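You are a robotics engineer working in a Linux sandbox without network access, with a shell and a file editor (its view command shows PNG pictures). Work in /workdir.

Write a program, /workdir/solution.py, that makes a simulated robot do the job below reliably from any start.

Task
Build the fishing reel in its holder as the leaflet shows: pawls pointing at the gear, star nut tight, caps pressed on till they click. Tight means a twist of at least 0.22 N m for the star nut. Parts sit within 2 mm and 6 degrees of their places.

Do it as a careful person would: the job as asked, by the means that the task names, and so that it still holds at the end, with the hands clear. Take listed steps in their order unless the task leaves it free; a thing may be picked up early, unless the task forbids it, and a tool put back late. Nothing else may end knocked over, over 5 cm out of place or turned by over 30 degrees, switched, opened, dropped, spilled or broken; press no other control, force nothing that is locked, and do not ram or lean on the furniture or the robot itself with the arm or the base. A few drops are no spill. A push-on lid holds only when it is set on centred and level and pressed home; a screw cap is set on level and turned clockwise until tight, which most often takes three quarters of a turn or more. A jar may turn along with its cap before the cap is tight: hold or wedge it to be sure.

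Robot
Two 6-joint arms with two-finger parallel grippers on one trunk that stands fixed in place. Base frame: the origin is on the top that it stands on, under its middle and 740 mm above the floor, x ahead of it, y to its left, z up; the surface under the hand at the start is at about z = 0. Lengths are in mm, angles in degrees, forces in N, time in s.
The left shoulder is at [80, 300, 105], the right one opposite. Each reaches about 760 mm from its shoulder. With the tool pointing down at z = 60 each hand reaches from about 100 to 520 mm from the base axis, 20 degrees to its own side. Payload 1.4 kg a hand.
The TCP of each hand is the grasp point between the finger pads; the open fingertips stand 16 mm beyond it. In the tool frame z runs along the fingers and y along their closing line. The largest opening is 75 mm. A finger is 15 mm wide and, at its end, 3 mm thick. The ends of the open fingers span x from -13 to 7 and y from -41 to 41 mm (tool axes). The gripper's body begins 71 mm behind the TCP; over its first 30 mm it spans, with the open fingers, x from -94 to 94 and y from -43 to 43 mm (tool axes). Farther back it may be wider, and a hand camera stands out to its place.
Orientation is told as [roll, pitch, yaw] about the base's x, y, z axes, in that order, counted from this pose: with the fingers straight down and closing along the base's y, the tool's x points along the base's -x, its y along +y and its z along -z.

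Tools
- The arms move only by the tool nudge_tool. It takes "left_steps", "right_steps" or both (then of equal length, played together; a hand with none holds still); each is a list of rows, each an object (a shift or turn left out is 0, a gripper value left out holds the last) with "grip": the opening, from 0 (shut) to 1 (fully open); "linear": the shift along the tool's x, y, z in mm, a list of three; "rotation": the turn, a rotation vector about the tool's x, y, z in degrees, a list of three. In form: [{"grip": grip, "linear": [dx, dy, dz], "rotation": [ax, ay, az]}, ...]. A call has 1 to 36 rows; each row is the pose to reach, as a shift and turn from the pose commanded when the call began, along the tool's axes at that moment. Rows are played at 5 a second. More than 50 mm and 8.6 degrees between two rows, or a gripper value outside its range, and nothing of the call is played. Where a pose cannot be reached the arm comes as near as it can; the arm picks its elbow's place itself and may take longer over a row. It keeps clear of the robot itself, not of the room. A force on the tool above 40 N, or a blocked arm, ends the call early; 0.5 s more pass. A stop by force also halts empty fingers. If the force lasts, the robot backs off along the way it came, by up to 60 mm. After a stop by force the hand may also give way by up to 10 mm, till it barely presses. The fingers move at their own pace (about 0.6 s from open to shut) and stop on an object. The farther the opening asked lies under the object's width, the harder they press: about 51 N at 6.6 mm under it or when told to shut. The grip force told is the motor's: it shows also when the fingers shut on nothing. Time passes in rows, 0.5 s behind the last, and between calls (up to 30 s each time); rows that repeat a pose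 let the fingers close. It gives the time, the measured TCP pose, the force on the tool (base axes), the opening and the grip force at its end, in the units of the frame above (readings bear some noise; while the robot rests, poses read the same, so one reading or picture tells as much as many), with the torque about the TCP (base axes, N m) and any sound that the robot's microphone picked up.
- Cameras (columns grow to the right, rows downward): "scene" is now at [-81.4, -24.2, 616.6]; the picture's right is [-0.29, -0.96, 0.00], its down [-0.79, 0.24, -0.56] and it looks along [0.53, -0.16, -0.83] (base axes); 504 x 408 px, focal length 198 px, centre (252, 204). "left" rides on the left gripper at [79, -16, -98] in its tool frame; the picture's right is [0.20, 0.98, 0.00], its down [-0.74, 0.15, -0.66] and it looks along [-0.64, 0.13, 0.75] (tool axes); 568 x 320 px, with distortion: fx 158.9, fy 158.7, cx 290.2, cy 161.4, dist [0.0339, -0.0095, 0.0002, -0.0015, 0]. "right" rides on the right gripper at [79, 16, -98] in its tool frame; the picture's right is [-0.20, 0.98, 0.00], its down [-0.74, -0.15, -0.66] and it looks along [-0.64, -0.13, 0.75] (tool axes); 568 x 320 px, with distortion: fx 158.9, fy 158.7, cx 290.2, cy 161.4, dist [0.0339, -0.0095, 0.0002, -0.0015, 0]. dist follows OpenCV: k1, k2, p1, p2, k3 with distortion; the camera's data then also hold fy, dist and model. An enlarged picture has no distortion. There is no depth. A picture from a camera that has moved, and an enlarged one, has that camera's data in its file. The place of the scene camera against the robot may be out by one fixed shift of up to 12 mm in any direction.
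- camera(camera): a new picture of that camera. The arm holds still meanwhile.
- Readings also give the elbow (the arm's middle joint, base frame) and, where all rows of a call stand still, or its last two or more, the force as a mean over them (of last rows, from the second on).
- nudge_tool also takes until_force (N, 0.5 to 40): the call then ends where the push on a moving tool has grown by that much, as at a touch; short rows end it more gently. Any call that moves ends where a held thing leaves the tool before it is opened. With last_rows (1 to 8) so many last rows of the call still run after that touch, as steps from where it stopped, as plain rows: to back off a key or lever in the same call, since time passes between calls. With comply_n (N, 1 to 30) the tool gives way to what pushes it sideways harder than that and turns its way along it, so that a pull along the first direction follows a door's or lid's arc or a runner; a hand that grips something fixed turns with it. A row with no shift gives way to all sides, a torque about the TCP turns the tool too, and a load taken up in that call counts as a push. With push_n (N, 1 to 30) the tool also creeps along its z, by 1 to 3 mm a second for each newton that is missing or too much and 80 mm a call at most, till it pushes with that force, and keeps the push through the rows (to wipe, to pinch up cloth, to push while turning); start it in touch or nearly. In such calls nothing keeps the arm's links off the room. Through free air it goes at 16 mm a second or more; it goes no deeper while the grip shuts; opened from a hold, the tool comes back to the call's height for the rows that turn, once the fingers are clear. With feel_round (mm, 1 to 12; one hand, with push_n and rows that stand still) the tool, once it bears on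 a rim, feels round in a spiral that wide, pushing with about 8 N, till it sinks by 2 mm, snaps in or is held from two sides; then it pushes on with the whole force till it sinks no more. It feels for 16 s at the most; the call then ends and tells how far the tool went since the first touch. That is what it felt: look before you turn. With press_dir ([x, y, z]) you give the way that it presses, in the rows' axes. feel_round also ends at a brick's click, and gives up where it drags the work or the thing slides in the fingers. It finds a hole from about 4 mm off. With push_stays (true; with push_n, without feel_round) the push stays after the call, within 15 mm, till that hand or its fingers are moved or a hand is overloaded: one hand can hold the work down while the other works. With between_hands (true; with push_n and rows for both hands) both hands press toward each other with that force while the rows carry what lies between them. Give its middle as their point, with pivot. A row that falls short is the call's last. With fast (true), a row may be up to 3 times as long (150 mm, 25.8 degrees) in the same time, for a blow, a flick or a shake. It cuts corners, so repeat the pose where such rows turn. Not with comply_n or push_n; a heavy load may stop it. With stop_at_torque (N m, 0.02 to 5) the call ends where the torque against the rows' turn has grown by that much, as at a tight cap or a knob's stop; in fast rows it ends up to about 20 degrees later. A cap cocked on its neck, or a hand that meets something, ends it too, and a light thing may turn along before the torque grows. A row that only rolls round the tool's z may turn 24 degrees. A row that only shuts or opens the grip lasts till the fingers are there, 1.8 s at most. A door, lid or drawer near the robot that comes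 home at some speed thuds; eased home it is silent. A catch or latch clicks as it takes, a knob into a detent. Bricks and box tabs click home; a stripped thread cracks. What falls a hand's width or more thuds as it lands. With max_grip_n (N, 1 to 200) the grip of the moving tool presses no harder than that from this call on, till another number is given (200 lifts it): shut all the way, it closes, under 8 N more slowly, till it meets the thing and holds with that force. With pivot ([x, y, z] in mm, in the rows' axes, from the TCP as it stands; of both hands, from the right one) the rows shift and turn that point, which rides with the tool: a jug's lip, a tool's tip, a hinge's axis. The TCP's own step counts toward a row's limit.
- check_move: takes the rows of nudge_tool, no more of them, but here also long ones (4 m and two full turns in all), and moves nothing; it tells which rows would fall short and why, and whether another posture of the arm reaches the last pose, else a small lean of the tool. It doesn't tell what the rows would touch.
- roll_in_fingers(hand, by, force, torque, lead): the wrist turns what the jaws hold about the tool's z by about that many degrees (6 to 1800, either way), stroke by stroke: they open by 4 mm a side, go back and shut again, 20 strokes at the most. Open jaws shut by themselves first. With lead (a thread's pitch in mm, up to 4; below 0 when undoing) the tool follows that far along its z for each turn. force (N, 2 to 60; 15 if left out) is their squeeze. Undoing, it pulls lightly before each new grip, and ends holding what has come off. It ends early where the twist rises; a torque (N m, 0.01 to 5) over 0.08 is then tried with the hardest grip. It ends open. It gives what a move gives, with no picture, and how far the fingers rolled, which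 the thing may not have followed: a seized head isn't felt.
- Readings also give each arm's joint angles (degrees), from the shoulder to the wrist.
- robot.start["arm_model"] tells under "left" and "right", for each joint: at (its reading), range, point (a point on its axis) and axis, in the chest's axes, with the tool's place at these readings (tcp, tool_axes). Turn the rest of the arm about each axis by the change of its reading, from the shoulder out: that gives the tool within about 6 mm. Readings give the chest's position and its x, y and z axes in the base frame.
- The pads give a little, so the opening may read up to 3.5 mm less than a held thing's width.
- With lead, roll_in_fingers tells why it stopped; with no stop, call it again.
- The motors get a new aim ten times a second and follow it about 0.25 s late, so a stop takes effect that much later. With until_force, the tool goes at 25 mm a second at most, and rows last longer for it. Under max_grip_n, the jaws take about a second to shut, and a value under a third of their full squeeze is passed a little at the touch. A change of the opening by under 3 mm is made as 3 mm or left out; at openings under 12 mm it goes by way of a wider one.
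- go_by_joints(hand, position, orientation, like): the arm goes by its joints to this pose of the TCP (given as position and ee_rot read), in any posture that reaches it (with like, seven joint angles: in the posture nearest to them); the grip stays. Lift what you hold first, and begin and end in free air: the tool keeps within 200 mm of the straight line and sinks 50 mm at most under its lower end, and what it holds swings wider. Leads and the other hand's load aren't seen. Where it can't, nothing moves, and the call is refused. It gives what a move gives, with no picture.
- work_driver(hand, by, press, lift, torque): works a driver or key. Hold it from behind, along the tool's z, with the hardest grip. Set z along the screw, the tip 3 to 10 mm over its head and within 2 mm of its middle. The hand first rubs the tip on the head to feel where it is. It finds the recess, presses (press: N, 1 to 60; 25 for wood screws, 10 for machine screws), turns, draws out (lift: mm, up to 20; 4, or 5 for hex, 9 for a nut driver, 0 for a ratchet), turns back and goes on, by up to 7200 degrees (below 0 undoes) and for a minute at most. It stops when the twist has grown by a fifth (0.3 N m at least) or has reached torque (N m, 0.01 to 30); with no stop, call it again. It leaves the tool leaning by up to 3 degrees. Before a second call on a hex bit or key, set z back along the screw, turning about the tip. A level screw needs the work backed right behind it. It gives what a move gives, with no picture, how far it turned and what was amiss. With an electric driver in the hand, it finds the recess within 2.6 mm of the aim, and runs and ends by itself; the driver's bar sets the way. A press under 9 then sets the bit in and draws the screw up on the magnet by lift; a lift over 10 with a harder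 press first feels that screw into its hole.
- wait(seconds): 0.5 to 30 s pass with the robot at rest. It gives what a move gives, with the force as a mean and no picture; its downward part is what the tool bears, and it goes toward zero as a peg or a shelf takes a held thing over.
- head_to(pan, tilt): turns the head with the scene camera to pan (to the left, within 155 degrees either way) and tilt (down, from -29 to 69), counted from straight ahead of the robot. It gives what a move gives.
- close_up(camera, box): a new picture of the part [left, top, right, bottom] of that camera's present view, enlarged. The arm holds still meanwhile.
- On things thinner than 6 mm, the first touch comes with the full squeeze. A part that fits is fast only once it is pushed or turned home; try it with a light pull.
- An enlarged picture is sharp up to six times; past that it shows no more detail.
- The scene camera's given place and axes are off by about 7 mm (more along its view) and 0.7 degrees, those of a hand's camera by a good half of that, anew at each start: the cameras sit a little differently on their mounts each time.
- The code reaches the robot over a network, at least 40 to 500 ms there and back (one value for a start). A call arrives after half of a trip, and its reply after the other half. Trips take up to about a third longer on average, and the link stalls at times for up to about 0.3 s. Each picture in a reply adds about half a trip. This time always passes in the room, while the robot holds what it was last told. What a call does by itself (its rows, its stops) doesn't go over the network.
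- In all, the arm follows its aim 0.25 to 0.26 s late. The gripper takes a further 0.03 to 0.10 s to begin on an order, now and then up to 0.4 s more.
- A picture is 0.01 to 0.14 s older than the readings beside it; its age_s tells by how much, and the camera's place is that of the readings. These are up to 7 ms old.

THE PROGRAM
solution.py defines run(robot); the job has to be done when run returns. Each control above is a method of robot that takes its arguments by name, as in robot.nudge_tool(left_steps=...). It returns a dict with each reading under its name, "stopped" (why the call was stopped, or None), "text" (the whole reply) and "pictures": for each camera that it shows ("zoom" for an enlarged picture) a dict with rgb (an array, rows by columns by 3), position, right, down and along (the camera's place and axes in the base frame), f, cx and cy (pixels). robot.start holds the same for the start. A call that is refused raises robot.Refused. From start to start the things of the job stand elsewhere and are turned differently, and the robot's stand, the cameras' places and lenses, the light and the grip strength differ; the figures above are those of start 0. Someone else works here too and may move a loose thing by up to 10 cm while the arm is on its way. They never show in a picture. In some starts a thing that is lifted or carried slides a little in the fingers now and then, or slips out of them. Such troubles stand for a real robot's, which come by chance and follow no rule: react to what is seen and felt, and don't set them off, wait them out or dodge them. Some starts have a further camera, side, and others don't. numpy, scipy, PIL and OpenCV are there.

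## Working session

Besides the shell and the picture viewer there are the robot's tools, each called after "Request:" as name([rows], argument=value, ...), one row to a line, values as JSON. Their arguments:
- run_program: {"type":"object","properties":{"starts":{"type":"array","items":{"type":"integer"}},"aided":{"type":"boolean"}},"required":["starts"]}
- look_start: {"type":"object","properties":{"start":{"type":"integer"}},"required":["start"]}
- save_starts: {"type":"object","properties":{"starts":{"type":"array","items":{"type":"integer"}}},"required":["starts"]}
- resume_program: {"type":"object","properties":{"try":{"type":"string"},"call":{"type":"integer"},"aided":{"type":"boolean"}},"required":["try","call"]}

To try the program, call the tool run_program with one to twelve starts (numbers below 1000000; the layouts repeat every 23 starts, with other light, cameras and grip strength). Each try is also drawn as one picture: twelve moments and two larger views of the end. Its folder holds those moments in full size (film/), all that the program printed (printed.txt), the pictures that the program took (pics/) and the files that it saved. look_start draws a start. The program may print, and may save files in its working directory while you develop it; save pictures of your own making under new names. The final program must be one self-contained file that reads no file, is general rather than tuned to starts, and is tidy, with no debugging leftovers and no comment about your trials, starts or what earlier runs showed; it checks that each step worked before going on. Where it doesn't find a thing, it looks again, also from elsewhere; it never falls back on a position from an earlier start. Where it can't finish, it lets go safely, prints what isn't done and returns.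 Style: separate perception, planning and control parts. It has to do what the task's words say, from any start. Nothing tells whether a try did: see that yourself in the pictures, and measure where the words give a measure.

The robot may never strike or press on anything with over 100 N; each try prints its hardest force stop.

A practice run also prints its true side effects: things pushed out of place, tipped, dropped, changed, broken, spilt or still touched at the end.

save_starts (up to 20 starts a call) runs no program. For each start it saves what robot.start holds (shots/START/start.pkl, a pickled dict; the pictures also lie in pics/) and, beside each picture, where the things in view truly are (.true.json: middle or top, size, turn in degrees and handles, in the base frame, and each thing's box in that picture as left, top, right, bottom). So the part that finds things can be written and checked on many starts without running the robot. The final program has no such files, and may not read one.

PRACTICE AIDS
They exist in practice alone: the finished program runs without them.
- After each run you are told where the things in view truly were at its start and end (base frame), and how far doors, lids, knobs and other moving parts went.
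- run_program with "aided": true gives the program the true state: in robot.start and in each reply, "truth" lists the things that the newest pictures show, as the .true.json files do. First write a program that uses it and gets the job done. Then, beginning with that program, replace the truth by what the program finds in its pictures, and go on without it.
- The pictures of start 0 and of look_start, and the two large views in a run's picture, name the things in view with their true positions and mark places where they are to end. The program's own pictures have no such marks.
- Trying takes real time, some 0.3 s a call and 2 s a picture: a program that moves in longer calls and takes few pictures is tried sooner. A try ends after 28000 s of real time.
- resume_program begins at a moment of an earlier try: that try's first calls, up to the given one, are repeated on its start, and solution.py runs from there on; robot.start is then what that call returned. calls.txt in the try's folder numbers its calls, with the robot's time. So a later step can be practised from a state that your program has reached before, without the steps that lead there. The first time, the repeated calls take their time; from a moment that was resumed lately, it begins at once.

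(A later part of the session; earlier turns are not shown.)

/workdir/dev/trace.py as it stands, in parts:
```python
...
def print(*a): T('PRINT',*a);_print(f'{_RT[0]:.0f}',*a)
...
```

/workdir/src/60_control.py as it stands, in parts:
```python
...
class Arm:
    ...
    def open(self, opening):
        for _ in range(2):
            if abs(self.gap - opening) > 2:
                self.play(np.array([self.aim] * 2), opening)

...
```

Request:
run_program(starts=[117,124,126,129,132,116,119,121,123,127,136,137], aided=true)

```text
start 117: the simulator could not run this start; take another

start 124: the program ran to its end; ended at 2403 s after 1441 calls; force stops 0; side effects: none; picture: runs/042_start124/film.png
truly, at the start (base frame, mm): reel back plate middle [292.0, 389.0, 49.0], turned 36.0 degrees; check pawl middle [543.0, 375.0, 5.0], turned -83.0 degrees; ratchet gear middle [800.0, 451.0, 5.0], turned 116.0 degrees; ball bearing middle [665.0, 303.0, 4.0], turned 121.0 degrees; line spool middle [165.0, 75.0, 29.0], turned -117.0 degrees; ball bearing middle [431.0, 330.0, 4.0], turned 83.0 degrees; cork washer middle [434.0, 21.0, 17.0], turned -165.0 degrees; spacer sleeve middle [335.0, -89.0, 6.0], turned -141.0 degrees; reel handle middle [291.0, -211.0, 13.0], turned -99.0 degrees; line guard middle [500.0, 332.0, 21.0], turned 142.0 degrees; star nut middle [201.0, -129.0, 6.0], turned -76.0 degrees; handle cap middle [503.0, 121.0, 7.0], turned 160.0 degrees; handle cap middle [529.0, 172.0, 7.0], turned 109.0 degrees; reel grease box middle [325.0, -396.0, 30.0], turned -137.0 degrees; leaflet middle [548.0, -114.0, 133.0], turned -140.0 degrees; washer rest middle [434.0, 21.0, 8.0], turned -165.0 degrees
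truly, at the end (base frame, mm): reel back plate middle [359.0, 164.0, 67.0], turned -136.0 degrees; check pawl middle [334.0, 146.0, 29.0], turned 44.0 degrees; ratchet gear middle [356.0, 167.0, 30.0], turned 44.0 degrees; ball bearing middle [356.0, 167.0, 38.0], turned 74.0 degrees; line spool middle [356.0, 167.0, 65.0], turned -116.0 degrees; ball bearing middle [356.0, 167.0, 68.0], turned 27.0 degrees; cork washer middle [356.0, 167.0, 74.0], turned 115.0 degrees; line guard middle [309.0, 215.0, 44.0], turned 44.0 degrees; handle cap middle [338.0, 131.0, 92.0], turned 118.0 degrees; leaflet middle [-171.0, -833.0, 133.0], turned -135.0 degrees; lantern hood middle [-361.0, -544.0, 18.0], turned -135.0 degrees; reel grease box middle [325.0, -396.0, 30.0], turned -137.0 degrees; wire guard middle [-410.0, -693.0, 48.0], turned -135.0 degrees
602 Once more: the bearing isn't where it was
609 Once more: the bearing isn't where it was
2392 The reel is built.

start 126: the program ran to its end; ended at 1614 s after 1426 calls; force stops 0; side effects: none; picture: runs/042_start126/film.png
truly, at the start (base frame, mm): reel back plate middle [274.0, 338.0, 49.0], turned -87.0 degrees; check pawl middle [502.0, 438.0, 5.0], turned -29.0 degrees; check pawl middle [581.0, 389.0, 5.0], turned -118.0 degrees; ratchet gear middle [576.0, 323.0, 5.0], turned 32.0 degrees; ball bearing middle [781.0, 350.0, 4.0], turned -79.0 degrees; line spool middle [123.0, 106.0, 29.0], turned -12.0 degrees; ball bearing middle [656.0, 252.0, 4.0], turned 144.0 degrees; cork washer middle [404.0, -52.0, 17.0], turned -133.0 degrees; pressure plate middle [228.0, -249.0, 4.0], turned 138.0 degrees; spacer sleeve middle [315.0, -80.0, 6.0], turned -80.0 degrees; reel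 handle middle [250.0, 139.0, 13.0], turned 158.0 degrees; reel handle middle [265.0, 56.0, 13.0], turned 50.0 degrees; line guard middle [459.0, 333.0, 21.0], turned 78.0 degrees; star nut middle [123.0, -56.0, 6.0], turned -25.0 degrees; spindle cap middle [163.0, -205.0, 7.0], turned -167.0 degrees; handle cap middle [620.0, 186.0, 7.0], turned -23.0 degrees
truly, at the end (base frame, mm): reel back plate middle [360.0, 164.0, 67.0], turned -136.0 degrees; check pawl middle [335.0, 145.0, 29.0], turned 43.0 degrees; check pawl middle [379.0, 189.0, 29.0], turned -135.0 degrees; ratchet gear middle [357.0, 167.0, 30.0], turned -1.0 degrees; ball bearing middle [357.0, 167.0, 68.0], turned -113.0 degrees; line spool middle [357.0, 167.0, 65.0], turned 64.0 degrees; ball bearing middle [357.0, 167.0, 38.0], turned 100.0 degrees; cork washer middle [357.0, 167.0, 74.0], turned -121.0 degrees; pressure plate middle [357.0, 167.0, 79.0], turned -88.0 degrees; line guard middle [310.0, 216.0, 44.0], turned 44.0 degrees; star nut middle [357.0, 167.0, 101.0], turned 44.0 degrees; spindle cap middle [357.0, 167.0, 115.0], turned -137.0 degrees; handle cap middle [339.0, 130.0, 92.0], turned -152.0 degrees; leaflet middle [-171.0, -833.0, 133.0], turned -135.0 degrees; reel grease box middle [325.0, -396.0, 30.0], turned -137.0 degrees; lantern hood middle [-361.0, -544.0, 18.0], turned -135.0 degrees
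1606 The reel is built.

start 129: the program ran to its end; ended at 2143 s after 1543 calls; force stops 0; side effects: none; picture: runs/042_start129/film.png
truly, at the start (base frame, mm): reel back plate middle [283.0, -56.0, 49.0], turned 144.0 degrees; ratchet gear middle [230.0, 55.0, 5.0], turned 12.0 degrees; ball bearing middle [518.0, -33.0, 4.0], turned -66.0 degrees; line spool middle [245.0, -412.0, 29.0], turned -128.0 degrees; ball bearing middle [376.0, 87.0, 4.0], turned 37.0 degrees; cork washer middle [654.0, -231.0, 17.0], turned -65.0 degrees; pressure plate middle [803.0, -274.0, 4.0], turned 171.0 degrees; spacer sleeve middle [476.0, -356.0, 6.0], turned -77.0 degrees; reel handle middle [311.0, -286.0, 13.0], turned -98.0 degrees; reel handle middle [551.0, -538.0, 13.0], turned -55.0 degrees; line guard middle [168.0, -3.0, 21.0], turned -137.0 degrees; star nut middle [431.0, -445.0, 6.0], turned -55.0 degrees; handle cap middle [490.0, -74.0, 7.0], turned -85.0 degrees; handle cap middle [502.0, -265.0, 7.0], turned -47.0 degrees; sea line box middle [354.0, 354.0, 55.0], turned -37.0 degrees; washer rest middle [654.0, -231.0, 8.0], turned -65.0 degrees
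truly, at the end (base frame, mm): reel back plate middle [403.0, -206.0, 67.0], turned -44.0 degrees; ball bearing middle [400.0, -209.0, 68.0], turned -80.0 degrees; line spool middle [400.0, -209.0, 65.0], turned -24.0 degrees; ball bearing middle [400.0, -209.0, 38.0], turned -9.0 degrees; cork washer middle [400.0, -209.0, 74.0], turned -57.0 degrees; pressure plate middle [400.0, -209.0, 79.0], turned -169.0 degrees; reel handle middle [362.0, -193.0, 73.0], turned -105.0 degrees; line guard middle [353.0, -258.0, 44.0], turned -44.0 degrees; handle cap middle [363.0, -193.0, 92.0], turned -109.0 degrees
1602 Once more: the spindle cap isn't where it was
1965 Once more: the line guard slipped out of the fingers
2132 The reel is built.

start 132: the program ran to its end; ended at 1832 s after 1508 calls; force stops 0; side effects: none; picture: runs/042_start132/film.png
truly, at the start (base frame, mm): reel back plate middle [267.0, -90.0, 49.0], turned -20.0 degrees; ratchet gear middle [168.0, 108.0, 5.0], turned 164.0 degrees; ball bearing middle [152.0, 31.0, 4.0], turned 111.0 degrees; line spool middle [341.0, -381.0, 29.0], turned -139.0 degrees; ball bearing middle [276.0, 85.0, 4.0], turned 60.0 degrees; cork washer middle [625.0, -220.0, 17.0], turned -44.0 degrees; pressure plate middle [468.0, -107.0, 4.0], turned -153.0 degrees; spacer sleeve middle [634.0, -322.0, 6.0], turned 24.0 degrees; reel handle middle [714.0, -305.0, 13.0], turned -157.0 degrees; line guard middle [145.0, -199.0, 21.0], turned 165.0 degrees; handle cap middle [414.0, 150.0, 7.0], turned 140.0 degrees; handle cap middle [444.0, 24.0, 7.0], turned 166.0 degrees; sea line box middle [354.0, 354.0, 55.0], turned -37.0 degrees; washer rest middle [625.0, -220.0, 8.0],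 turned -44.0 degrees; leaflet middle [628.0, 30.0, 133.0], turned -45.0 degrees
truly, at the end (base frame, mm): reel back plate middle [402.0, -205.0, 67.0], turned -46.0 degrees; line spool middle [400.0, -208.0, 65.0], turned 154.0 degrees; cork washer middle [400.0, -208.0, 74.0], turned -44.0 degrees; pressure plate middle [400.0, -208.0, 79.0], turned -169.0 degrees; reel handle middle [364.0, -190.0, 72.0], turned 177.0 degrees; reel handle middle [437.0, -225.0, 73.0], turned -168.0 degrees; line guard middle [351.0, -255.0, 44.0], turned -46.0 degrees; star nut middle [400.0, -208.0, 101.0], turned -166.0 degrees; spindle cap middle [400.0, -208.0, 115.0], turned 138.0 degrees; handle cap middle [363.0, -190.0, 92.0], turned 39.0 degrees; handle cap middle [437.0, -226.0, 92.0], turned 140.0 degrees
1753 Once more: the line guard can't be lined up
1823 The reel is built.

start 116: the program ran to its end; ended at 1551 s after 1395 calls; force stops 0; side effects: none; picture: runs/042_start116/film.png
truly, at the start (base frame, mm): reel back plate middle [142.0, -58.0, 49.0], turned -1.0 degrees; check pawl middle [152.0, 119.0, 5.0], turned 76.0 degrees; check pawl middle [417.0, -47.0, 5.0], turned 173.0 degrees; ratchet gear middle [297.0, 140.0, 5.0], turned 104.0 degrees; ball bearing middle [359.0, 70.0, 4.0], turned 59.0 degrees; line spool middle [160.0, -623.0, 29.0], turned -78.0 degrees; ball bearing middle [393.0, -137.0, 4.0], turned -74.0 degrees; cork washer middle [449.0, -244.0, 17.0], turned -52.0 degrees; pressure plate middle [453.0, -369.0, 4.0], turned 41.0 degrees; spacer sleeve middle [366.0, -270.0, 6.0], turned 124.0 degrees; reel handle middle [422.0, -609.0, 13.0], turned 94.0 degrees; reel handle middle [354.0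, -446.0, 13.0], turned 14.0 degrees; line guard middle [432.0, 88.0, 21.0], turned -158.0 degrees; star nut middle [189.0, -403.0, 6.0], turned -122.0 degrees; spindle cap middle [373.0, -528.0, 7.0], turned 153.0 degrees; handle cap middle [348.0, 0.0, 7.0], turned -53.0 degrees
truly, at the end (base frame, mm): reel back plate middle [289.0, -179.0, 67.0], turned -91.0 degrees; check pawl middle [285.0, -210.0, 29.0], turned 87.0 degrees; ratchet gear middle [285.0, -179.0, 30.0], turned 89.0 degrees; ball bearing middle [285.0, -179.0, 38.0], turned 43.0 degrees; line spool middle [285.0, -179.0, 65.0], turned 108.0 degrees; cork washer middle [285.0, -179.0, 74.0], turned -30.0 degrees; pressure plate middle [285.0, -179.0, 79.0], turned 84.0 degrees; reel handle middle [298.0, -218.0, 73.0], turned 83.0 degrees; reel handle middle [273.0, -140.0, 72.0], turned 156.0 degrees; line guard middle [217.0, -177.0, 44.0], turned 89.0 degrees; star nut middle [285.0, -179.0, 101.0], turned -32.0 degrees; spindle cap middle [285.0, -179.0, 115.0], turned -118.0 degrees; handle cap middle [298.0, -218.0, 92.0], turned -110.0 degrees; handle cap middle [272.0, -140.0, 92.0], turned -53.0 degrees
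516 Once more: the bearing isn't where it was
1541 The reel is built.

start 119: the program ran to its end; ended at 731 s after 543 calls; force stops 0; side effects: none; picture: runs/042_start119/film.png
truly, at the start (base frame, mm): reel back plate middle [785.0, 308.0, 49.0], turned -43.0 degrees; check pawl middle [471.0, 322.0, 5.0], turned 72.0 degrees; check pawl middle [480.0, 479.0, 5.0], turned 35.0 degrees; ratchet gear middle [610.0, 314.0, 5.0], turned -20.0 degrees; ball bearing middle [212.0, 318.0, 4.0], turned 120.0 degrees; line spool middle [134.0, 76.0, 29.0], turned 108.0 degrees; ball bearing middle [494.0, 33.0, 4.0], turned -143.0 degrees; cork washer middle [380.0, -3.0, 17.0], turned -151.0 degrees; pressure plate middle [218.0, 238.0, 4.0], turned 56.0 degrees; spacer sleeve middle [314.0, -176.0, 6.0], turned -171.0 degrees; reel handle middle [443.0, 54.0, 13.0], turned 82.0 degrees; reel handle middle [47.0, -107.0, 13.0], turned -55.0 degrees; line guard middle [264.0, 463.0, 21.0], turned -77.0 degrees; star nut middle [173.0, -49.0, 6.0], turned -139.0 degrees; spindle cap middle [218.0, -295.0, 7.0], turned -25.0 degrees; handle cap middle [662.0, 248.0, 7.0], turned -76.0 degrees
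truly, at the end (base frame, mm): reel back plate middle [360.0, 163.0, 67.0], turned -135.0 degrees; check pawl middle [335.0, 144.0, 29.0], turned 43.0 degrees; check pawl middle [379.0, 188.0, 29.0], turned -135.0 degrees; ratchet gear middle [358.0, 166.0, 30.0], turned -44.0 degrees; line spool middle [358.0, 166.0, 65.0], turned 66.0 degrees; ball bearing middle [494.0, 33.0, 4.0], turned -143.0 degrees; cork washer middle [380.0, -3.0, 17.0], turned -151.0 degrees; pressure plate middle [218.0, 238.0, 4.0], turned 56.0 degrees; spacer sleeve middle [314.0, -176.0, 6.0], turned -171.0 degrees; reel handle middle [443.0, 54.0, 13.0], turned 82.0 degrees; reel handle middle [47.0, -107.0, 13.0], turned -55.0 degrees; line guard middle [264.0, 463.0, 21.0], turned -77.0 degrees; star nut middle [173.0, -49.0, 6.0], turned -139.0 degrees; spindle cap middle [218.0, -295.0, 7.0], turned -25.0 degrees; handle cap middle [662.0, 248.0, 7.0], turned -76.0 degrees; handle cap middle [478.0, 188.0, 7.0], turned -121.0 degrees
238 Once more: the pawl isn't where it was
731   poses[thing] = self.follow(view, thing, others, 0.35 if thing.kind in LARGE_KINDS else 0.5, finest=4.0)
                   ~~~~~~~~~~~^^^^^^^^^^^^^^^^^^^^^^^^^^^^^^^^^^^^^^^^^^^^^^^^^^^^^^^^^^^^^^^^^^^^^^^^^^^^^
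  File "solution.py", line 3287, in <lambda>
    old=getattr(cls,name);setattr(cls,name,lambda *a,**k:f(old,*a,**k));return f
                                                         ~^^^^^^^^^^^^
  File "solution.py", line 3301, in _
    try: f=old(s,view,thing,others,*a,**k)
           ~~~^^^^^^^^^^^^^^^^^^^^^^^^^^^^
  File "solution.py", line 1668, in follow
    middle, general, in_depth = sight_errors(world, shape, thing.pose, others)
                                ~~~~~~~~~~~~^^^^^^^^^^^^^^^^^^^^^^^^^^^^^^^^^^
  File "solution.py", line 940, in sight_errors
    width = math.sqrt(2 * np.linalg.eigvalsh(np.cov(np.cross(points, ray[:3]).T))[1])
ValueError: math domain error

start 121: the program ran to its end; ended at 1599 s after 1382 calls; force stops 0; side effects: none; picture: runs/042_start121/film.png
truly, at the start (base frame, mm): reel back plate middle [273.0, 293.0, 49.0], turned 145.0 degrees; ratchet gear middle [333.0, 555.0, 5.0], turned 114.0 degrees; ball bearing middle [534.0, 518.0, 4.0], turned 91.0 degrees; line spool middle [295.0, -263.0, 29.0], turned -128.0 degrees; ball bearing middle [439.0, 335.0, 4.0], turned 38.0 degrees; cork washer middle [386.0, -11.0, 17.0], turned -112.0 degrees; pressure plate middle [103.0, 37.0, 4.0], turned -31.0 degrees; spacer sleeve middle [482.0, -244.0, 6.0], turned -19.0 degrees; reel handle middle [439.0, -90.0, 13.0], turned -94.0 degrees; reel handle middle [142.0, -102.0, 13.0], turned -113.0 degrees; line guard middle [248.0, 430.0, 21.0], turned 164.0 degrees; star nut middle [257.0, -116.0, 6.0], turned -140.0 degrees; spindle cap middle [439.0, -238.0, 7.0], turned -60.0 degrees; handle cap middle [539.0, 382.0, 7.0], turned 172.0 degrees; handle cap middle [455.0, 193.0, 7.0], turned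 -1.0 degrees; reel grease box middle [660.0, -300.0, 30.0], turned -92.0 degrees
truly, at the end (base frame, mm): reel back plate middle [289.0, 119.0, 67.0], turned -90.0 degrees; ratchet gear middle [285.0, 120.0, 30.0], turned 22.0 degrees; ball bearing middle [285.0, 119.0, 68.0], turned 2.0 degrees; line spool middle [286.0, 119.0, 65.0], turned -68.0 degrees; ball bearing middle [285.0, 119.0, 38.0], turned -10.0 degrees; cork washer middle [285.0, 119.0, 74.0], turned -106.0 degrees; pressure plate middle [285.0, 120.0, 79.0], turned -1.0 degrees; line guard middle [217.0, 119.0, 44.0], turned 90.0 degrees; star nut middle [285.0, 119.0, 101.0], turned -150.0 degrees; spindle cap middle [285.0, 119.0, 115.0], turned -16.0 degrees; handle cap middle [301.0, 81.0, 92.0], turned 149.0 degrees; handle cap middle [270.0, 157.0, 92.0], turned -70.0 degrees
1589 The reel is built.

start 123: the program ran to its end; ended at 2172 s after 1453 calls; force stops 0; side effects: none; picture: runs/042_start123/film.png
truly, at the start (base frame, mm): reel back plate middle [257.0, 28.0, 49.0], turned 178.0 degrees; ratchet gear middle [306.0, 154.0, 5.0], turned -98.0 degrees; line spool middle [106.0, -468.0, 29.0], turned 114.0 degrees; ball bearing middle [485.0, 77.0, 4.0], turned 136.0 degrees; cork washer middle [404.0, -372.0, 17.0], turned -118.0 degrees; pressure plate middle [339.0, -528.0, 4.0], turned 166.0 degrees; spacer sleeve middle [395.0, -202.0, 6.0], turned 173.0 degrees; reel handle middle [333.0, -659.0, 13.0], turned 142.0 degrees; line guard middle [311.0, 232.0, 21.0], turned 122.0 degrees; star nut middle [241.0, -422.0, 6.0], turned 21.0 degrees; spindle cap middle [288.0, -477.0, 7.0], turned 113.0 degrees; handle cap middle [368.0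, -66.0, 7.0], turned 7.0 degrees; handle cap middle [446.0, -217.0, 7.0], turned -17.0 degrees; washer rest middle [404.0, -372.0, 8.0], turned -118.0 degrees; leaflet middle [605.0, -199.0, 133.0], turned -89.0 degrees; sea line box middle [650.0, 250.0, 55.0], turned -82.0 degrees
truly, at the end (base frame, mm): reel back plate middle [289.0, -180.0, 67.0], turned -91.0 degrees; ratchet gear middle [285.0, -180.0, 30.0], turned -136.0 degrees; line spool middle [285.0, -180.0, 65.0], turned -71.0 degrees; ball bearing middle [285.0, -180.0, 68.0], turned 119.0 degrees; cork washer middle [285.0, -180.0, 74.0], turned -74.0 degrees; pressure plate middle [285.0, -180.0, 79.0], turned -120.0 degrees; line guard middle [217.0, -179.0, 44.0], turned 89.0 degrees
2156 The reel is built.

start 127: the program ran to its end; ended at 1920 s after 1580 calls; force stops 0; side effects: none; picture: runs/042_start127/film.png
truly, at the start (base frame, mm): reel back plate middle [644.0, 414.0, 49.0], turned 135.0 degrees; check pawl middle [549.0, 505.0, 5.0], turned 43.0 degrees; ratchet gear middle [785.0, 312.0, 5.0], turned -136.0 degrees; line spool middle [150.0, 110.0, 29.0], turned 67.0 degrees; ball bearing middle [692.0, 260.0, 4.0], turned -128.0 degrees; cork washer middle [399.0, 53.0, 17.0], turned -134.0 degrees; pressure plate middle [314.0, -162.0, 4.0], turned 52.0 degrees; spacer sleeve middle [229.0, 200.0, 6.0], turned -172.0 degrees; reel handle middle [335.0, -45.0, 13.0], turned -75.0 degrees; reel handle middle [163.0, 285.0, 13.0], turned 151.0 degrees; line guard middle [506.0, 448.0, 21.0], turned 0.0 degrees; star nut middle [279.0, -78.0, 6.0], turned 3.0 degrees; spindle cap middle [211.0, -211.0, 7.0], turned -180.0 degrees; handle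 cap middle [479.0, 293.0, 7.0], turned -23.0 degrees; handle cap middle [521.0, 210.0, 7.0], turned -164.0 degrees; reel grease box middle [325.0, -325.0, 30.0], turned -137.0 degrees
truly, at the end (base frame, mm): reel back plate middle [361.0, 235.0, 67.0], turned -136.0 degrees; check pawl middle [335.0, 216.0, 29.0], turned 44.0 degrees; line spool middle [358.0, 238.0, 64.0], turned 47.0 degrees; ball bearing middle [358.0, 238.0, 38.0], turned -165.0 degrees; cork washer middle [358.0, 238.0, 73.0], turned -138.0 degrees; pressure plate middle [358.0, 238.0, 79.0], turned 79.0 degrees; spacer sleeve middle [358.0, 238.0, 89.0], turned 156.0 degrees; reel handle middle [330.0, 208.0, 72.0], turned 19.0 degrees; line guard middle [311.0, 287.0, 44.0], turned -136.0 degrees; star nut middle [358.0, 238.0, 100.0], turned -45.0 degrees; spindle cap middle [358.0, 238.0, 115.0], turned -105.0 degrees; handle cap middle [330.0, 208.0, 92.0], turned -6.0 degrees; handle cap middle [386.0, 267.0, 92.0], turned -162.0 degrees; leaflet middle [-171.0, -763.0, 133.0], turned -135.0 degrees; lantern hood middle [-361.0, -474.0, 18.0], turned -135.0 degrees; wire guard middle [-410.0, -622.0, 48.0], turned -135.0 degrees
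1911 The reel is built.

start 136: the program ran to its end; ended at 1909 s after 1665 calls; force stops 0; side effects: none; picture: runs/042_start136/film.png
truly, at the start (base frame, mm): reel back plate middle [190.0, -12.0, 49.0], turned -47.0 degrees; check pawl middle [352.0, 199.0, 5.0], turned 34.0 degrees; ratchet gear middle [418.0, 165.0, 5.0], turned 37.0 degrees; ball bearing middle [428.0, -100.0, 4.0], turned 149.0 degrees; line spool middle [241.0, -692.0, 29.0], turned -100.0 degrees; ball bearing middle [366.0, 3.0, 4.0], turned 59.0 degrees; cork washer middle [369.0, -374.0, 17.0], turned -84.0 degrees; pressure plate middle [436.0, -233.0, 4.0], turned -35.0 degrees; spacer sleeve middle [332.0, -278.0, 6.0], turned 47.0 degrees; reel handle middle [483.0, -543.0, 13.0], turned 64.0 degrees; reel handle middle [86.0, -588.0, 13.0], turned 176.0 degrees; line guard middle [353.0, 301.0, 21.0], turned 119.0 degrees; star nut middle [317.0, -513.0, 6.0], turned -169.0 degrees; spindle cap middle [318.0, -458.0, 7.0], turned -2.0 degrees; handle cap middle [329.0, 136.0, 7.0], turned -18.0 degrees; handle cap middle [360.0, 63.0, 7.0], turned -23.0 degrees
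truly, at the end (base frame, mm): reel back plate middle [290.0, -180.0, 67.0], turned -91.0 degrees; check pawl middle [286.0, -211.0, 29.0], turned 89.0 degrees; ratchet gear middle [286.0, -180.0, 30.0], turned -23.0 degrees; ball bearing middle [286.0, -180.0, 68.0], turned 134.0 degrees; line spool middle [286.0, -179.0, 65.0], turned -70.0 degrees; ball bearing middle [286.0, -180.0, 38.0], turned 44.0 degrees; pressure plate middle [286.0, -179.0, 79.0], turned -6.0 degrees; line guard middle [218.0, -179.0, 44.0], turned 89.0 degrees; handle cap middle [300.0, -218.0, 92.0], turned -60.0 degrees; handle cap middle [273.0, -141.0, 92.0], turned -34.0 degrees
306 Once more: the gear slipped out of the fingers
1899 The reel is built.

start 137: the program ran to its end; ended at 2082 s after 1634 calls; force stops 0; side effects: none; picture: runs/042_start137/film.png
truly, at the start (base frame, mm): reel back plate middle [302.0, 340.0, 49.0], turned -84.0 degrees; check pawl middle [330.0, 529.0, 5.0], turned -107.0 degrees; ratchet gear middle [363.0, 645.0, 5.0], turned 172.0 degrees; ball bearing middle [527.0, 392.0, 4.0], turned 0.0 degrees; line spool middle [132.0, 89.0, 29.0], turned 65.0 degrees; ball bearing middle [182.0, 559.0, 4.0], turned 90.0 degrees; cork washer middle [444.0, 16.0, 17.0], turned -58.0 degrees; pressure plate middle [419.0, 138.0, 4.0], turned -128.0 degrees; spacer sleeve middle [219.0, -131.0, 6.0], turned -144.0 degrees; reel handle middle [186.0, -313.0, 13.0], turned 122.0 degrees; reel handle middle [551.0, -235.0, 13.0], turned 171.0 degrees; line guard middle [209.0, 225.0, 21.0], turned -105.0 degrees; star nut middle [332.0, -81.0, 6.0], turned 111.0 degrees; spindle cap middle [337.0, -173.0, 7.0], turned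 -18.0 degrees; handle cap middle [484.0, 382.0, 7.0], turned -121.0 degrees; handle cap middle [483.0, 246.0, 7.0], turned -84.0 degrees
truly, at the end (base frame, mm): reel back plate middle [289.0, 121.0, 67.0], turned -91.0 degrees; check pawl middle [284.0, 89.0, 29.0], turned 89.0 degrees; ratchet gear middle [285.0, 121.0, 30.0], turned 112.0 degrees; ball bearing middle [285.0, 121.0, 68.0], turned -121.0 degrees; line spool middle [286.0, 121.0, 65.0], turned 109.0 degrees; cork washer middle [285.0, 121.0, 74.0], turned -89.0 degrees; pressure plate middle [285.0, 121.0, 79.0], turned -143.0 degrees; reel handle middle [299.0, 82.0, 72.0], turned -174.0 degrees; reel handle middle [272.0, 160.0, 73.0], turned -156.0 degrees; line guard middle [217.0, 122.0, 44.0], turned 89.0 degrees; star nut middle [285.0, 121.0, 101.0], turned 89.0 degrees; spindle cap middle [285.0, 121.0, 115.0], turned -4.0 degrees; handle cap middle [299.0, 82.0, 92.0], turned 139.0 degrees; handle cap middle [272.0, 160.0, 92.0], turned -108.0 degrees; lantern hood middle [280.0, -890.0, 18.0], turned -90.0 degrees
914 Once more: the cork washer isn't between the fingers
934 Once more: the cork washer isn't between the fingers
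1752 Once more: the handle can't be lined up
1840 Once more: the handle cap isn't where it was
2070 The reel is built.
```

```bash
cd /workdir; cat src/30_vision.py src/35_cameras.py
```

```text
# ======================================================================================================
# Perception: pictures, and fitting shapes to the edges in them
# ======================================================================================================

EDGE_BINS = 8


def hidden_share(shape, pose, eye, others):
    """The share of a thing's edges that other things hide from an eye."""
    points = pose(shape.edges(pose.inverse()(eye), 6.0)[0])
    hidden = np.zeros(len(points), bool)
    for other, place in others:
        hidden |= other.hides(place.inverse()(points), place.inverse()(eye))
    return float(hidden.mean())


class View:
    """A picture without distortion, with its camera. The camera's pose may be told in any frame.

    The blockers are shapes with poses that stand in the way, such as the fingers.
    """

    def __init__(self, rgb, f, centre, pose, blockers=(), filled=None):
        self.rgb, self.f, self.centre, self.pose = rgb, f, np.array(centre, float), pose
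        self.size = np.array(rgb.shape[1::-1])
        self.blockers = list(blockers)
        self.filled = np.ones(rgb.shape[:2], bool) if filled is None else filled
        self._tones = self._grain = self._edge_maps = None

    @staticmethod
    def stitched(pictures, pose, blockers=()):
        """One view from enlarged pictures that were taken from one place, with their exposures made alike."""
        f = float(np.median([picture["f"] for picture in pictures]))
        tiles = [(p["rgb"], f / p["f"], (0.5 - np.array([p["cx"], p["cy"]])) * f / p["f"]) for p in pictures]
        starts = np.array([start for _, _, start in tiles])
        ends = np.array([start + (np.array(rgb.shape[1::-1]) - 1) * stretch for rgb, stretch, start in tiles])
        centre = -starts.min(0)
        width, height = np.floor(ends.max(0) + centre + 1e-6).astype(int) + 1
        whole, filled = np.zeros((height, width, 3), np.float32), np.zeros((height, width), bool)
        for (rgb, stretch, start), end in zip(tiles, ends):
            low, high = np.ceil(start + centre - 1e-6).astype(int), np.floor(end + centre + 1e-6).astype(int) + 1
            move = np.hstack([stretch * np.eye(2), (start + centre - low)[:, None]])
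            tile = cv2.warpAffine(rgb, move, tuple(map(int, high - low)), flags=cv2.INTER_CUBIC,
                                  borderMode=cv2.BORDER_REPLICATE).astype(np.float32)
            area = np.s_[low[1]:high[1], low[0]:high[0]]
            shared = filled[area] & (tile.max(2) < 240) & (tile.max(2) > 25)
            if shared.sum() > 100:
                tile *= np.clip(np.median(whole[area][shared].sum(1) / tile[shared].sum(1)), 0.7, 1.4)
            whole[area] = np.where(filled[area][..., None], whole[area], tile)
            filled[area] = True
        return View(np.clip(whole + 0.5, 0, 255).astype(np.uint8), f, centre, pose, blockers, filled)

    def around(self, points, margin, finest=None):
        """The part of the view that shows some points with a margin (mm), at most so many pixels to the mm."""
        pixels, scale = self.project(points), self.scale(np.mean(points, 0))
        low = np.clip(pixels.min(0) - margin * scale - 8, 0, self.size - 16).astype(int)
        high = np.clip(pixels.max(0) + margin * scale + 8, low + 16, self.size).astype(int)
        area = np.s_[low[1]:high[1], low[0]:high[0]]
        part = View(self.rgb[area], self.f, self.centre - low, self.pose, self.blockers, self.filled[area])
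        return part.shrunk(finest / scale) if finest and finest < 0.8 * scale else part

    def shrunk(self, factor):
        rgb, filled = (cv2.resize(a, None, fx=factor, fy=factor, interpolation=cv2.INTER_AREA)
                       for a in (self.rgb, self.filled.astype(np.float32)))
        return View(rgb, self.f * factor, (self.centre + 0.5) * factor - 0.5, self.pose, self.blockers, filled > 0.99)

    def seen_from(self, pose):
        """The same picture, with another idea of where its camera was."""
        view = copy.copy(self)
        view.pose = pose
        return view

    def moved(self, by):
        """The same view, told in another frame."""
        view = copy.copy(self)
        view.pose, view.blockers = by @ self.pose, [(shape, by @ pose) for shape, pose in self.blockers]
        return view

    def sample(self, image, pixels):
        at = np.clip(np.round(pixels), 0, self.size - 1).astype(int)
        return image[at[..., 1], at[..., 0]]

    def project(self, points):
        local = (np.asarray(points, float) - self.pose.p) @ self.pose.R
        return self.f * local[..., :2] / np.maximum(local[..., 2:], 1.0) + self.centre

    def rays(self, pixels):
        plane = (np.asarray(pixels, float) - self.centre) / self.f
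        return unit(np.concatenate([plane, np.ones(plane.shape[:-1] + (1,))], -1)) @ self.pose.R.T

    def on_plane(self, pixels, z):
        rays = self.rays(pixels)
        return self.pose.p + rays * (z - self.pose.p[2]) / np.minimum(rays[..., 2:], -1e-3)

    def scale(self, point):
        """Pixels to the millimetre at a point."""
        return self.f / max(float((point - self.pose.p) @ self.pose.R[:, 2]), 1.0)

    def contains(self, pixels, margin=0):
        return np.all((pixels >= margin) & (pixels <= self.size - 1 - margin), -1) & self.sample(self.filled, pixels)

    @property
    def tones(self):
        """The picture with its dark tones spread, so that edges count alike in light and shade."""
        if self._tones is None:
            self._tones = cv2.GaussianBlur(np.sqrt(self.rgb.astype(np.float32) + 12) * 16, (0, 0), 0.7)
        return self._tones

    @property
    def grain(self):
        if self._grain is None:
            steps = np.linalg.norm(self.tones[::3, 2::3] - self.tones[::3, :-2:3], axis=2)[self.filled[::3, 2::3]]
            self._grain = float(np.median(steps)) / 2 if steps.size else 1.0
        return self._grain

    @property
    def edge_maps(self):
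        """For each edge direction, how clearly an edge of that direction runs through each pixel."""
        if self._edge_maps is None:
            smooth = cv2.GaussianBlur(self.tones, (0, 0), 0.8)
            gx, gy = (cv2.Sobel(smooth, cv2.CV_32F, dx, 1 - dx, scale=0.125) for dx in (1, 0))
            xx, xy, yy = (gx * gx).sum(2), (gx * gy).sum(2), (gy * gy).sum(2)
            strength = (xx + yy) / (xx + yy + (2.5 + self.grain) ** 2)
            across = 0.5 * np.arctan2(2 * xy, xx - yy)
            self._edge_maps = [(strength * np.cos(across - k * math.pi / EDGE_BINS) ** 8).astype(np.float32)
                               for k in range(EDGE_BINS)]
        return self._edge_maps

    def outline(self, shape, pose, spacing=5.0, others=()):
        """The edges of a shape that this view shows: points, pixels, normals in the picture, weights."""
        scale = self.scale(pose.p + pose.axis * shape.height / 2)
        eye = pose.inverse()(self.pose.p)
        points, tangents, weights = shape.edges(eye, spacing / scale)
        placed = pose(points)
        keep = np.flatnonzero(self.contains(self.project(placed), 3))
        keep = keep[~shape.hides(points[keep], eye)]
        for other, other_pose in list(others) + self.blockers:
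            back = other_pose.inverse()
            keep = keep[~other.hides(back(placed[keep]), back(self.pose.p))]
        placed = placed[keep]
        pixels = self.project(placed)
        along = (self.project(placed + 0.05 * tangents[keep] @ pose.R.T) - pixels) / (0.05 * scale)
        seen_length = np.minimum(np.linalg.norm(along, axis=1), 1.0)
        return placed, pixels, unit(along)[:, ::-1] * [1, -1], weights[keep] * seen_length

    def edge_peaks(self, pixels, normals, reach, count=4):
        """Along each normal, where the clearest edges lie and how clear they are (0 to 1)."""
        steps = np.arange(-reach - 2, reach + 2.01, 0.5)
        line = pixels[:, None] + steps[:, None] * normals[:, None]
        sideways = normals[:, None, ::-1] * [1, -1]
        profiles = [cv2.remap(self.tones, (line + k * sideways).astype(np.float32), None, cv2.INTER_LINEAR,
                              borderMode=cv2.BORDER_REPLICATE) for k in (-2, -1, 0, 1, 2)]
        profile = np.mean(profiles, 0)
        slope = np.linalg.norm(profile[:, 4:] - profile[:, :-4], axis=2) / 2
        crosswise = np.linalg.norm(profiles[4] - profiles[0], axis=2)[:, 3:-3] / 4
        before, here, after = slope[:, :-2], slope[:, 1:-1], slope[:, 2:]
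        floor = 1.5 + 0.8 * self.grain
        clear = here ** 2 / (here ** 2 + floor ** 2 + (2 * crosswise) ** 2) * here / (here + 0.5 * floor)
        clear = np.where((here > before) & (here >= after), clear, 0)
        place = steps[3:-3] + 0.25 * (before - after) / np.minimum(before - 2 * here + after, -1e-6)
        best = np.argsort(-clear, 1)[:, :count]
        clear = np.take_along_axis(clear, best, 1)
        return np.where(clear > 0, np.take_along_axis(place, best, 1), 0), clear


def camera_pose(picture):
    u, _, v = np.linalg.svd(np.array([picture["right"], picture["down"], picture["along"]], float).T)
    return Pose(picture["position"], u @ v)


def match_edges(offsets, clear, moved, width):
    """For each outline point the edge that suits it best: how far off it is, and how well it suits."""
    miss = offsets - moved[:, None]
    suits = clear * np.exp(-0.5 * (miss / width) ** 2)
    best = suits.argmax(1)[:, None]
    return np.take_along_axis(miss, best, 1)[:, 0], np.take_along_axis(suits, best, 1)[:, 0]


def spread(shift, turn, axes=None):
    """The covariance of a pose that may be off by these shifts and turns along the given axes."""
    sizes = np.concatenate([np.broadcast_to(shift, 3), np.broadcast_to(turn, 3)]).astype(float)
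    frame = np.kron(np.eye(2), np.eye(3) if axes is None else axes)
    return frame @ np.diag(sizes ** 2) @ frame.T


def sight_errors(view, shape, pose, others):
    """How far a shape's small errors may mislead a fit: most along the line of sight, and the more the less shows of it.

    Returns the point of the shape's axis that this is told about, the general covariance and that along the line.
    """
    points = view.outline(shape, pose, 12.0, others)[0]
    points = points if len(points) > 5 else pose(shape.corners)
    middle = pose((0, 0, pose.inverse()(points)[:, 2].mean()))
    ray = np.concatenate([unit(points.mean(0) - view.pose.p), np.zeros(3)])
    width = math.sqrt(2 * np.linalg.eigvalsh(np.cov(np.cross(points, ray[:3]).T))[1])
    coarseness = norm(middle - view.pose.p) / max(width, 5.0)
    return middle, spread(0.1, 0.1 + 0.06 * coarseness), np.outer(ray, ray) * (0.2 * coarseness) ** 2


class Doubt:
    """How far a pose may be off what is expected; its turns are about the given point of its own frame."""

    def __init__(self, covariance, about=(0, 0, 0)):
        self.information, self.about = np.linalg.inv(covariance), np.array(about, float)


class Fit:
    def __init__(self, pose, score, count, information=None):
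        self.pose, self.score, self.count, self.information = pose, score, count, information


def refine(views, shape, pose, expected, doubt, others=(), widths=(3.0, 1.6, 1.0), spacing=5.0):
    """Moves a pose till the shape's outline lies on the edges in the views."""
    score, total, information = 0.0, 0.0, doubt.information
    for width in widths:
        pivot = pose(doubt.about)
        rows, offsets, clear, weights = [], [], [], []
        for view in views:
            points, pixels, normals, weight = view.outline(shape, pose, spacing, others)
            if len(points) < 4:
                continue
            shift = np.stack([((view.project(points + 0.01 * e) - pixels) * normals).sum(1) / 0.01
                              for e in np.eye(3)], 1)
            rows.append(np.hstack([shift, np.radians(np.cross(points - pivot, shift))]))
            found = view.edge_peaks(pixels, normals, math.ceil(2.5 * width + 1))
            offsets.append(found[0])
            clear.append(found[1])
            weights.append(weight)
        if not rows:
            return Fit(pose, 0.0, 0.0, doubt.information)
        rows, offsets, clear, weights = map(np.concatenate, (rows, offsets, clear, weights))
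        off = np.concatenate([pivot - expected(doubt.about), rotation_vector(pose.R @ expected.R.T)])
        trust = min(1.0, 25.0 / weights.sum()) / (0.5 * width) ** 2
        step = np.zeros(6)
        for _ in range(8):
            miss, suits = match_edges(offsets, clear, rows @ step, width)
            weighted = rows.T * (weights * suits * trust)
            information = weighted @ rows + doubt.information
            step += np.linalg.solve(information, weighted @ miss - doubt.information @ (off + step))
        total = float(weights.sum())
        score = float(weights @ match_edges(offsets, clear, rows @ step, width)[1]) / total
        pose = pose.turned(rotation(step[3:]), pivot).shifted(step[:3])
    return Fit(pose, score, total, information)


def slide_search(view, shape, poses, reach, others=(), keep=3, slack=2.0, in_plane=True):
    """Slides each pose's outline over the picture, by up to reach mm, and returns the best places."""
    scale = view.scale(poses[0].p)
    stride = max(1, int(slack))
    span = int(reach * scale / stride) + 1
    pad = span * stride
    maps = [cv2.copyMakeBorder(cv2.GaussianBlur(m, (0, 0), slack * 0.6), pad, pad, pad, pad,
                               cv2.BORDER_CONSTANT, value=0.05) for m in view.edge_maps]
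    spacing = max(4.0, shape.radius * scale / 10)
    found = []
    for pose in poses:
        _, pixels, normals, weights = view.outline(shape, pose, spacing, others)
        if len(pixels) < 6:
            continue
        bins = np.round(np.arctan2(normals[:, 1], normals[:, 0]) / math.pi * EDGE_BINS).astype(int) % EDGE_BINS
        votes = np.zeros((2 * span + 1, 2 * span + 1), np.float32)
        for (u, v), k, weight in zip(np.round(pixels).astype(int), bins, weights):
            votes += np.float32(weight) * maps[k][v:v + 2 * pad + 1:stride, u:u + 2 * pad + 1:stride]
        votes /= weights.sum()
        tops = np.argwhere(votes == cv2.dilate(votes, np.ones((5, 5), np.uint8)))
        middle = pose.p + pose.axis * shape.height / 2
        for row, column in sorted(tops, key=lambda t: -votes[t[0], t[1]])[:keep]:
            ray = view.rays(view.project(middle) + (np.array([column, row]) - span) * stride)
            normal = pose.axis if in_plane and ray @ pose.axis < -0.3 else -unit(middle - view.pose.p)
            depth = (middle - view.pose.p) @ normal / min(ray @ normal, -1e-3)
            found.append((float(votes[row, column]), pose.shifted(view.pose.p + depth * ray - middle)))
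    found.sort(key=lambda item: -item[0])
    return [pose for _, pose in found[:keep]]


# ======================================================================================================
# Perception: taking pictures
# ======================================================================================================


class Camera:
    """Takes enlarged pictures of wanted places and joins them into one view."""

    def __init__(self, robot, name):
        self.robot, self.name = robot, name
        picture = robot.start["pictures"][name]
        self.f, self.centre = float(picture["f"]), np.array([picture["cx"], picture["cy"]], float)
        self.size = np.array(picture["rgb"].shape[1::-1], float)
        self.bend = picture.get("dist", (0.0, 0.0))[:2]
        self.told = camera_pose(picture)

    def pixels(self, pose, points):
        """Where points lie in the plain picture; those out of sight are left out."""
        local = pose.inverse()(np.atleast_2d(points))
        plane = local[:, :2] / np.maximum(local[:, 2:], 1e-3)
        spread = np.minimum((plane ** 2).sum(1, keepdims=True), 4.0)
        pixels = self.f * plane * (1 + self.bend[0] * spread + self.bend[1] * spread ** 2) + self.centre
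        return pixels[(local[:, 2] > 1) & np.all((pixels > 0) & (pixels < self.size), 1)]

    def boxes(self, pixels, zoom):
        """Boxes of one enlargement that together cover some pixels."""
        tile = self.size / zoom
        low, high = pixels.min(0), pixels.max(0)
        counts = np.maximum(np.ceil((high - low - 0.07 * tile) / (0.93 * tile)), 1).astype(int)
        first = (low + high - tile - (counts - 1) * 0.93 * tile) / 2
        boxes = []
        for index in itertools.product(range(counts[0]), range(counts[1])):
            corner = np.clip(first + 0.93 * tile * index, 0, self.size - tile)
            if np.all((pixels >= corner) & (pixels <= corner + tile), 1).any():
                boxes.append([float(v) for v in (*corner, *(corner + tile))])
        return boxes

    def take(self, pose, points, zoom):
        """Enlarged pictures that show the points, from a camera that is at about this pose."""
        pixels = self.pixels(pose, points)
        boxes = self.boxes(pixels, zoom) if len(pixels) else []
        return [self.robot.close_up(camera=self.name, box=box)["pictures"]["zoom"] for box in boxes]
```

```bash
cd /workdir && cat tr.sh f.sh; python3 - <<'E'
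import re
def ctx(run,t,b,a=0,w=200,skip=('TRUTH',)):
    L=open(f'/workdir/runs/{run}/trace.txt').read().split('\n');L=[l for l in L if not any(s in l for s in skip)]
    i=next(i for i,l in enumerate(L) if 'PRINT' in l and abs(float(l.split()[0])-t)<1.5);print('-----',run)
    for l in L[i-b:i+a+1]: print(re.sub(r' +',' ',l)[:w])
ctx('042_start124',602,7,8);ctx('042_start129',1602,6,3);ctx('042_start132',1753,14,10);ctx('042_start116',516,5,3)
E
```

```text
#!/bin/bash
# tr.sh RUN [from-pattern] [lines]
f=$(ls -d /workdir/runs/$1/ | head -1)trace.txt
if [ -n "$2" ]; then sed -n "/$2/,\$p" $f; else cat $f; fi | sed -E 's/\[ +/[/g; s/ +/ /g; s/\. / /g; s/\.\]/]/g; s/\.0,/,/g; s/\.0\)/)/g' | cut -c1-${W:-200} | head -${3:-200}
#!/bin/bash
# f.sh RUN from,to [width]
sed -n "$2p" /workdir/runs/$1/trace.txt | sed -E 's/\[ +/[/g; s/ +/ /g; s/\. / /g; s/\.\]/]/g; s/\.0,/,/g; s/\.0\)/)/g' | cut -c1-${3:-220}
----- 042_start124
 596.4 round #145 ['holder 0.65 [353. 165.6]', 'bearing 0.60 [429.3 329.2]', 'pawl 0.33 [490.5 343.5]'] err [-0.6 -0.1 -0.6 3.2 -0.3 3.3 7.4 -0.7 -3.1]
 599.3 plan bearing ('left', 1.0, 10)
 599.3 PICK left bearing [429.3 329.2 0. ] r 370 way -4 lean 10 spare 6.00
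 599.3 travel left [[427, 329, 34]]
 601.8 follow #146 bearing FAIL 0.08 614 tool [0. 0. 0.] [0. 0. 0.] thing [0. 0.] 0.00
 601.8 follow #147 bearing FAIL ASTRAY 0.12 506 tool [0. 0. 0.] [0. 0. 0.] thing [0. 0.] 0.00
 601.8 follow #148 bearing FAIL 0.08 614 tool [0. 0. 0.] [0. 0. 0.] thing [0. 0.] 0.00
 601.8 PRINT Once more: the bearing isn't where it was
 601.8 plan bearing None
 601.8 plan bearing ('left', 1.2, 10)
 606.6 travel left [[394, 326, 78]]
 608.9 follow #149 holder ok 0.82 36 tool [0.6 0. 0.3] [-0.1 -0.2 -0. ] thing [-0.1 -0. ] 0.10
 608.9 follow #150 bearing FAIL 0.03 288 tool [0. 0. 0.] [0. 0. 0.] thing [0. 0.] 0.00
 608.9 round #151 ['holder 0.65 [353. 165.5]', 'pawl 0.34 [493. 342.9]'] err [-0.6 -0.1 -0.5 3. -0.5 3.4 7.2 -0.5 -2.8]
 608.9 PRINT Once more: the bearing isn't where it was
 608.9 travel left [[344, 322, 144]]
----- 042_start129
1599.7 plan spindle cap ('right', 2.2, 24)
1599.7 PICK right spindle cap [ 583.7 -514.3 0. ] r 565 way -7 lean 24 spare 6.00
1599.7 travel right [[579, -511, 40]]
1601.9 follow #385 spindle cap FAIL 0.09 91 tool [0. 0. 0.] [0. 0. 0.] thing [0. 0.] 0.00
1601.9 follow #386 spindle cap FAIL ASTRAY 0.30 93 tool [0. 0. 0.] [0. 0. 0.] thing [0. 0.] 0.00
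1601.9 follow #387 spindle cap FAIL 0.09 91 tool [0. 0. 0.] [0. 0. 0.] thing [0. 0.] 0.00
1601.9 PRINT Once more: the spindle cap isn't where it was
1601.9 plan spindle cap ('right', 7.2, 24)
1604.7 travel right [[551, -501, 81]]
1607.0 follow #388 spindle cap FAIL 0.11 38 tool [0. 0. 0.] [0. 0. 0.] thing [0. 0.] 0.00
----- 042_start132
1736.4 slide [ 2.4 1.3 -11.2] miss [-0.6 -0.6 -1.9] 0.20 F [-0.9 -1. 1.2] tip z 30.06
1737.4 slide [ 0.5 0.6 -2.1] miss [-0.4 0.1 -1.5] 0.20 F [-0.8 0.3 1.1] tip z 26.45
1738.5 slide [ 0.3 -0.1 1.5] miss [ 0.7 -0. -0.3] 0.10 F [ 0.4 -0.1 -1.6] tip z 27.71
1739.9 closed 11.10 54.70
1741.3 slide [ 0. 0. 12.] miss [ 0.5 0. -1.1] 0.40 F [-0.4 0.2 -1.9] load z 10.89
1741.3 held #532 line guard 0.53 gap 11.10 d [ 0.6 -0.5 -0.2] [-0.2 0.7 0.2] wide 0.53
1741.3 travel right [[278, -272, 170], [393, -257, 170]]
1745.9 held #533 line guard 0.52 gap 11.10 d [-0. -0. -0.] [-0. -0.1 0.2] wide 0.52
1745.9 follow #534 holder ok 0.76 256 tool [1.3 0.1 1. ] [ 0.1 -0.3 -0. ] thing [-0. -0.] -0.00
1745.9 follow #535 back plate ok 0.64 361 tool [ 0.2 -0.2 -0.3] [ 0. -0. 0.] thing [-0.7 0.8] -0.80
1745.9 follow #536 back plate ok 0.76 126 tool [0.1 0.1 0. ] [-0. 0. -0.] thing [-0.2 -0.2] 0.20
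1749.0 slide [-39.9 2.6 -0.9] miss [29.5 0.6 -4.7] 7.10 F [ 1.8 -0.7 0.9] load z 119.39
1751.7 slide [-27.6 -0.7 4.7] miss [31.1 -1.7 -4.8] 7.40 F [-0.6 0.3 -0.5] load z 119.33
1753.4 slide [-29. 1.6 4.7] miss [30.2 -0.7 -4.2] 7.20 F [ 0.1 -0.3 -0.3] load z 119.88
1753.4 PRINT Once more: the line guard can't be lined up
1754.8 slide [ 0. 0. 12.] miss [15.3 -0.3 -0.5] 3.80 F [-0.7 0.1 -0.4] load z 131.58
1754.8 SET_DOWN right [340. -30. 0.]
1754.8 travel right [[278, -272, 175], [217, -146, 62], [338, -27, 62]]
1765.8 held #537 line guard 0.49 gap 11.10 d [-0.4 -0.1 -0.1] [ 0.4 -0.2 0.6] wide 0.49
1767.5 slide [ 3.2 -0.4 -13.8] miss [-1.8 0.3 0.6] 0.40 F [-0.7 -0.4 -0.2] load z 6.62
1768.8 slide [ 1.8 -0.2 -6.1] miss [-0.8 0.6 1.5] 0.50 F [ 0.1 -1. -0.1] load z 2.03
1769.9 slide [ 0.8 -0.5 -3.5] miss [-0.6 1.1 2.6] 0.60 F [0.3 0.3 1. ] load z 1.08
1773.4 slide [ 0. 0. 16.1] miss [ 0.1 -0.3 -1. ] 0.20 F [ 0.2 0.5 -1.3] tip z 44.58
1773.4 plan line guard ('right', 1.6, 10)
1774.9 travel right [[338, -26, 70], [313, -53, 95]]
----- 042_start116
 506.5 plan bearing ('right', 0.9, 10)
 510.1 travel right [[284, -179, 170], [362, -151, 170], [362, -151, 79]]
 515.7 follow #177 holder ok 0.90 23 tool [0.3 0.7 0.4] [ 0.1 -0.1 -0.1] thing [ 0. -0.4] -0.50
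 515.7 follow #178 bearing FAIL 0.00 0 tool [0. 0. 0.] [0. 0. 0.] thing [0. 0.] 0.00
 515.7 round #179 ['holder 0.69 [ 285.1 -179.6]'] err [ 0. 0.7 -0.4 -0.3 -0.7 -1.4 -4.3 1.9 2.3]
 515.7 PRINT Once more: the bearing isn't where it was
 515.7 travel right [[340, -202, 145]]
 518.4 follow #180 holder ok 0.81 283 tool [-0.4 0. 0.9] [0. 0.1 0. ] thing [ 0.1 -0.1] 0.30
 518.4 follow #181 handle cap ok 0.90 23 tool [-0.1 0. 0.1] [0. 0. 0.1] thing [ 0.4 -0.2] 0.00
```

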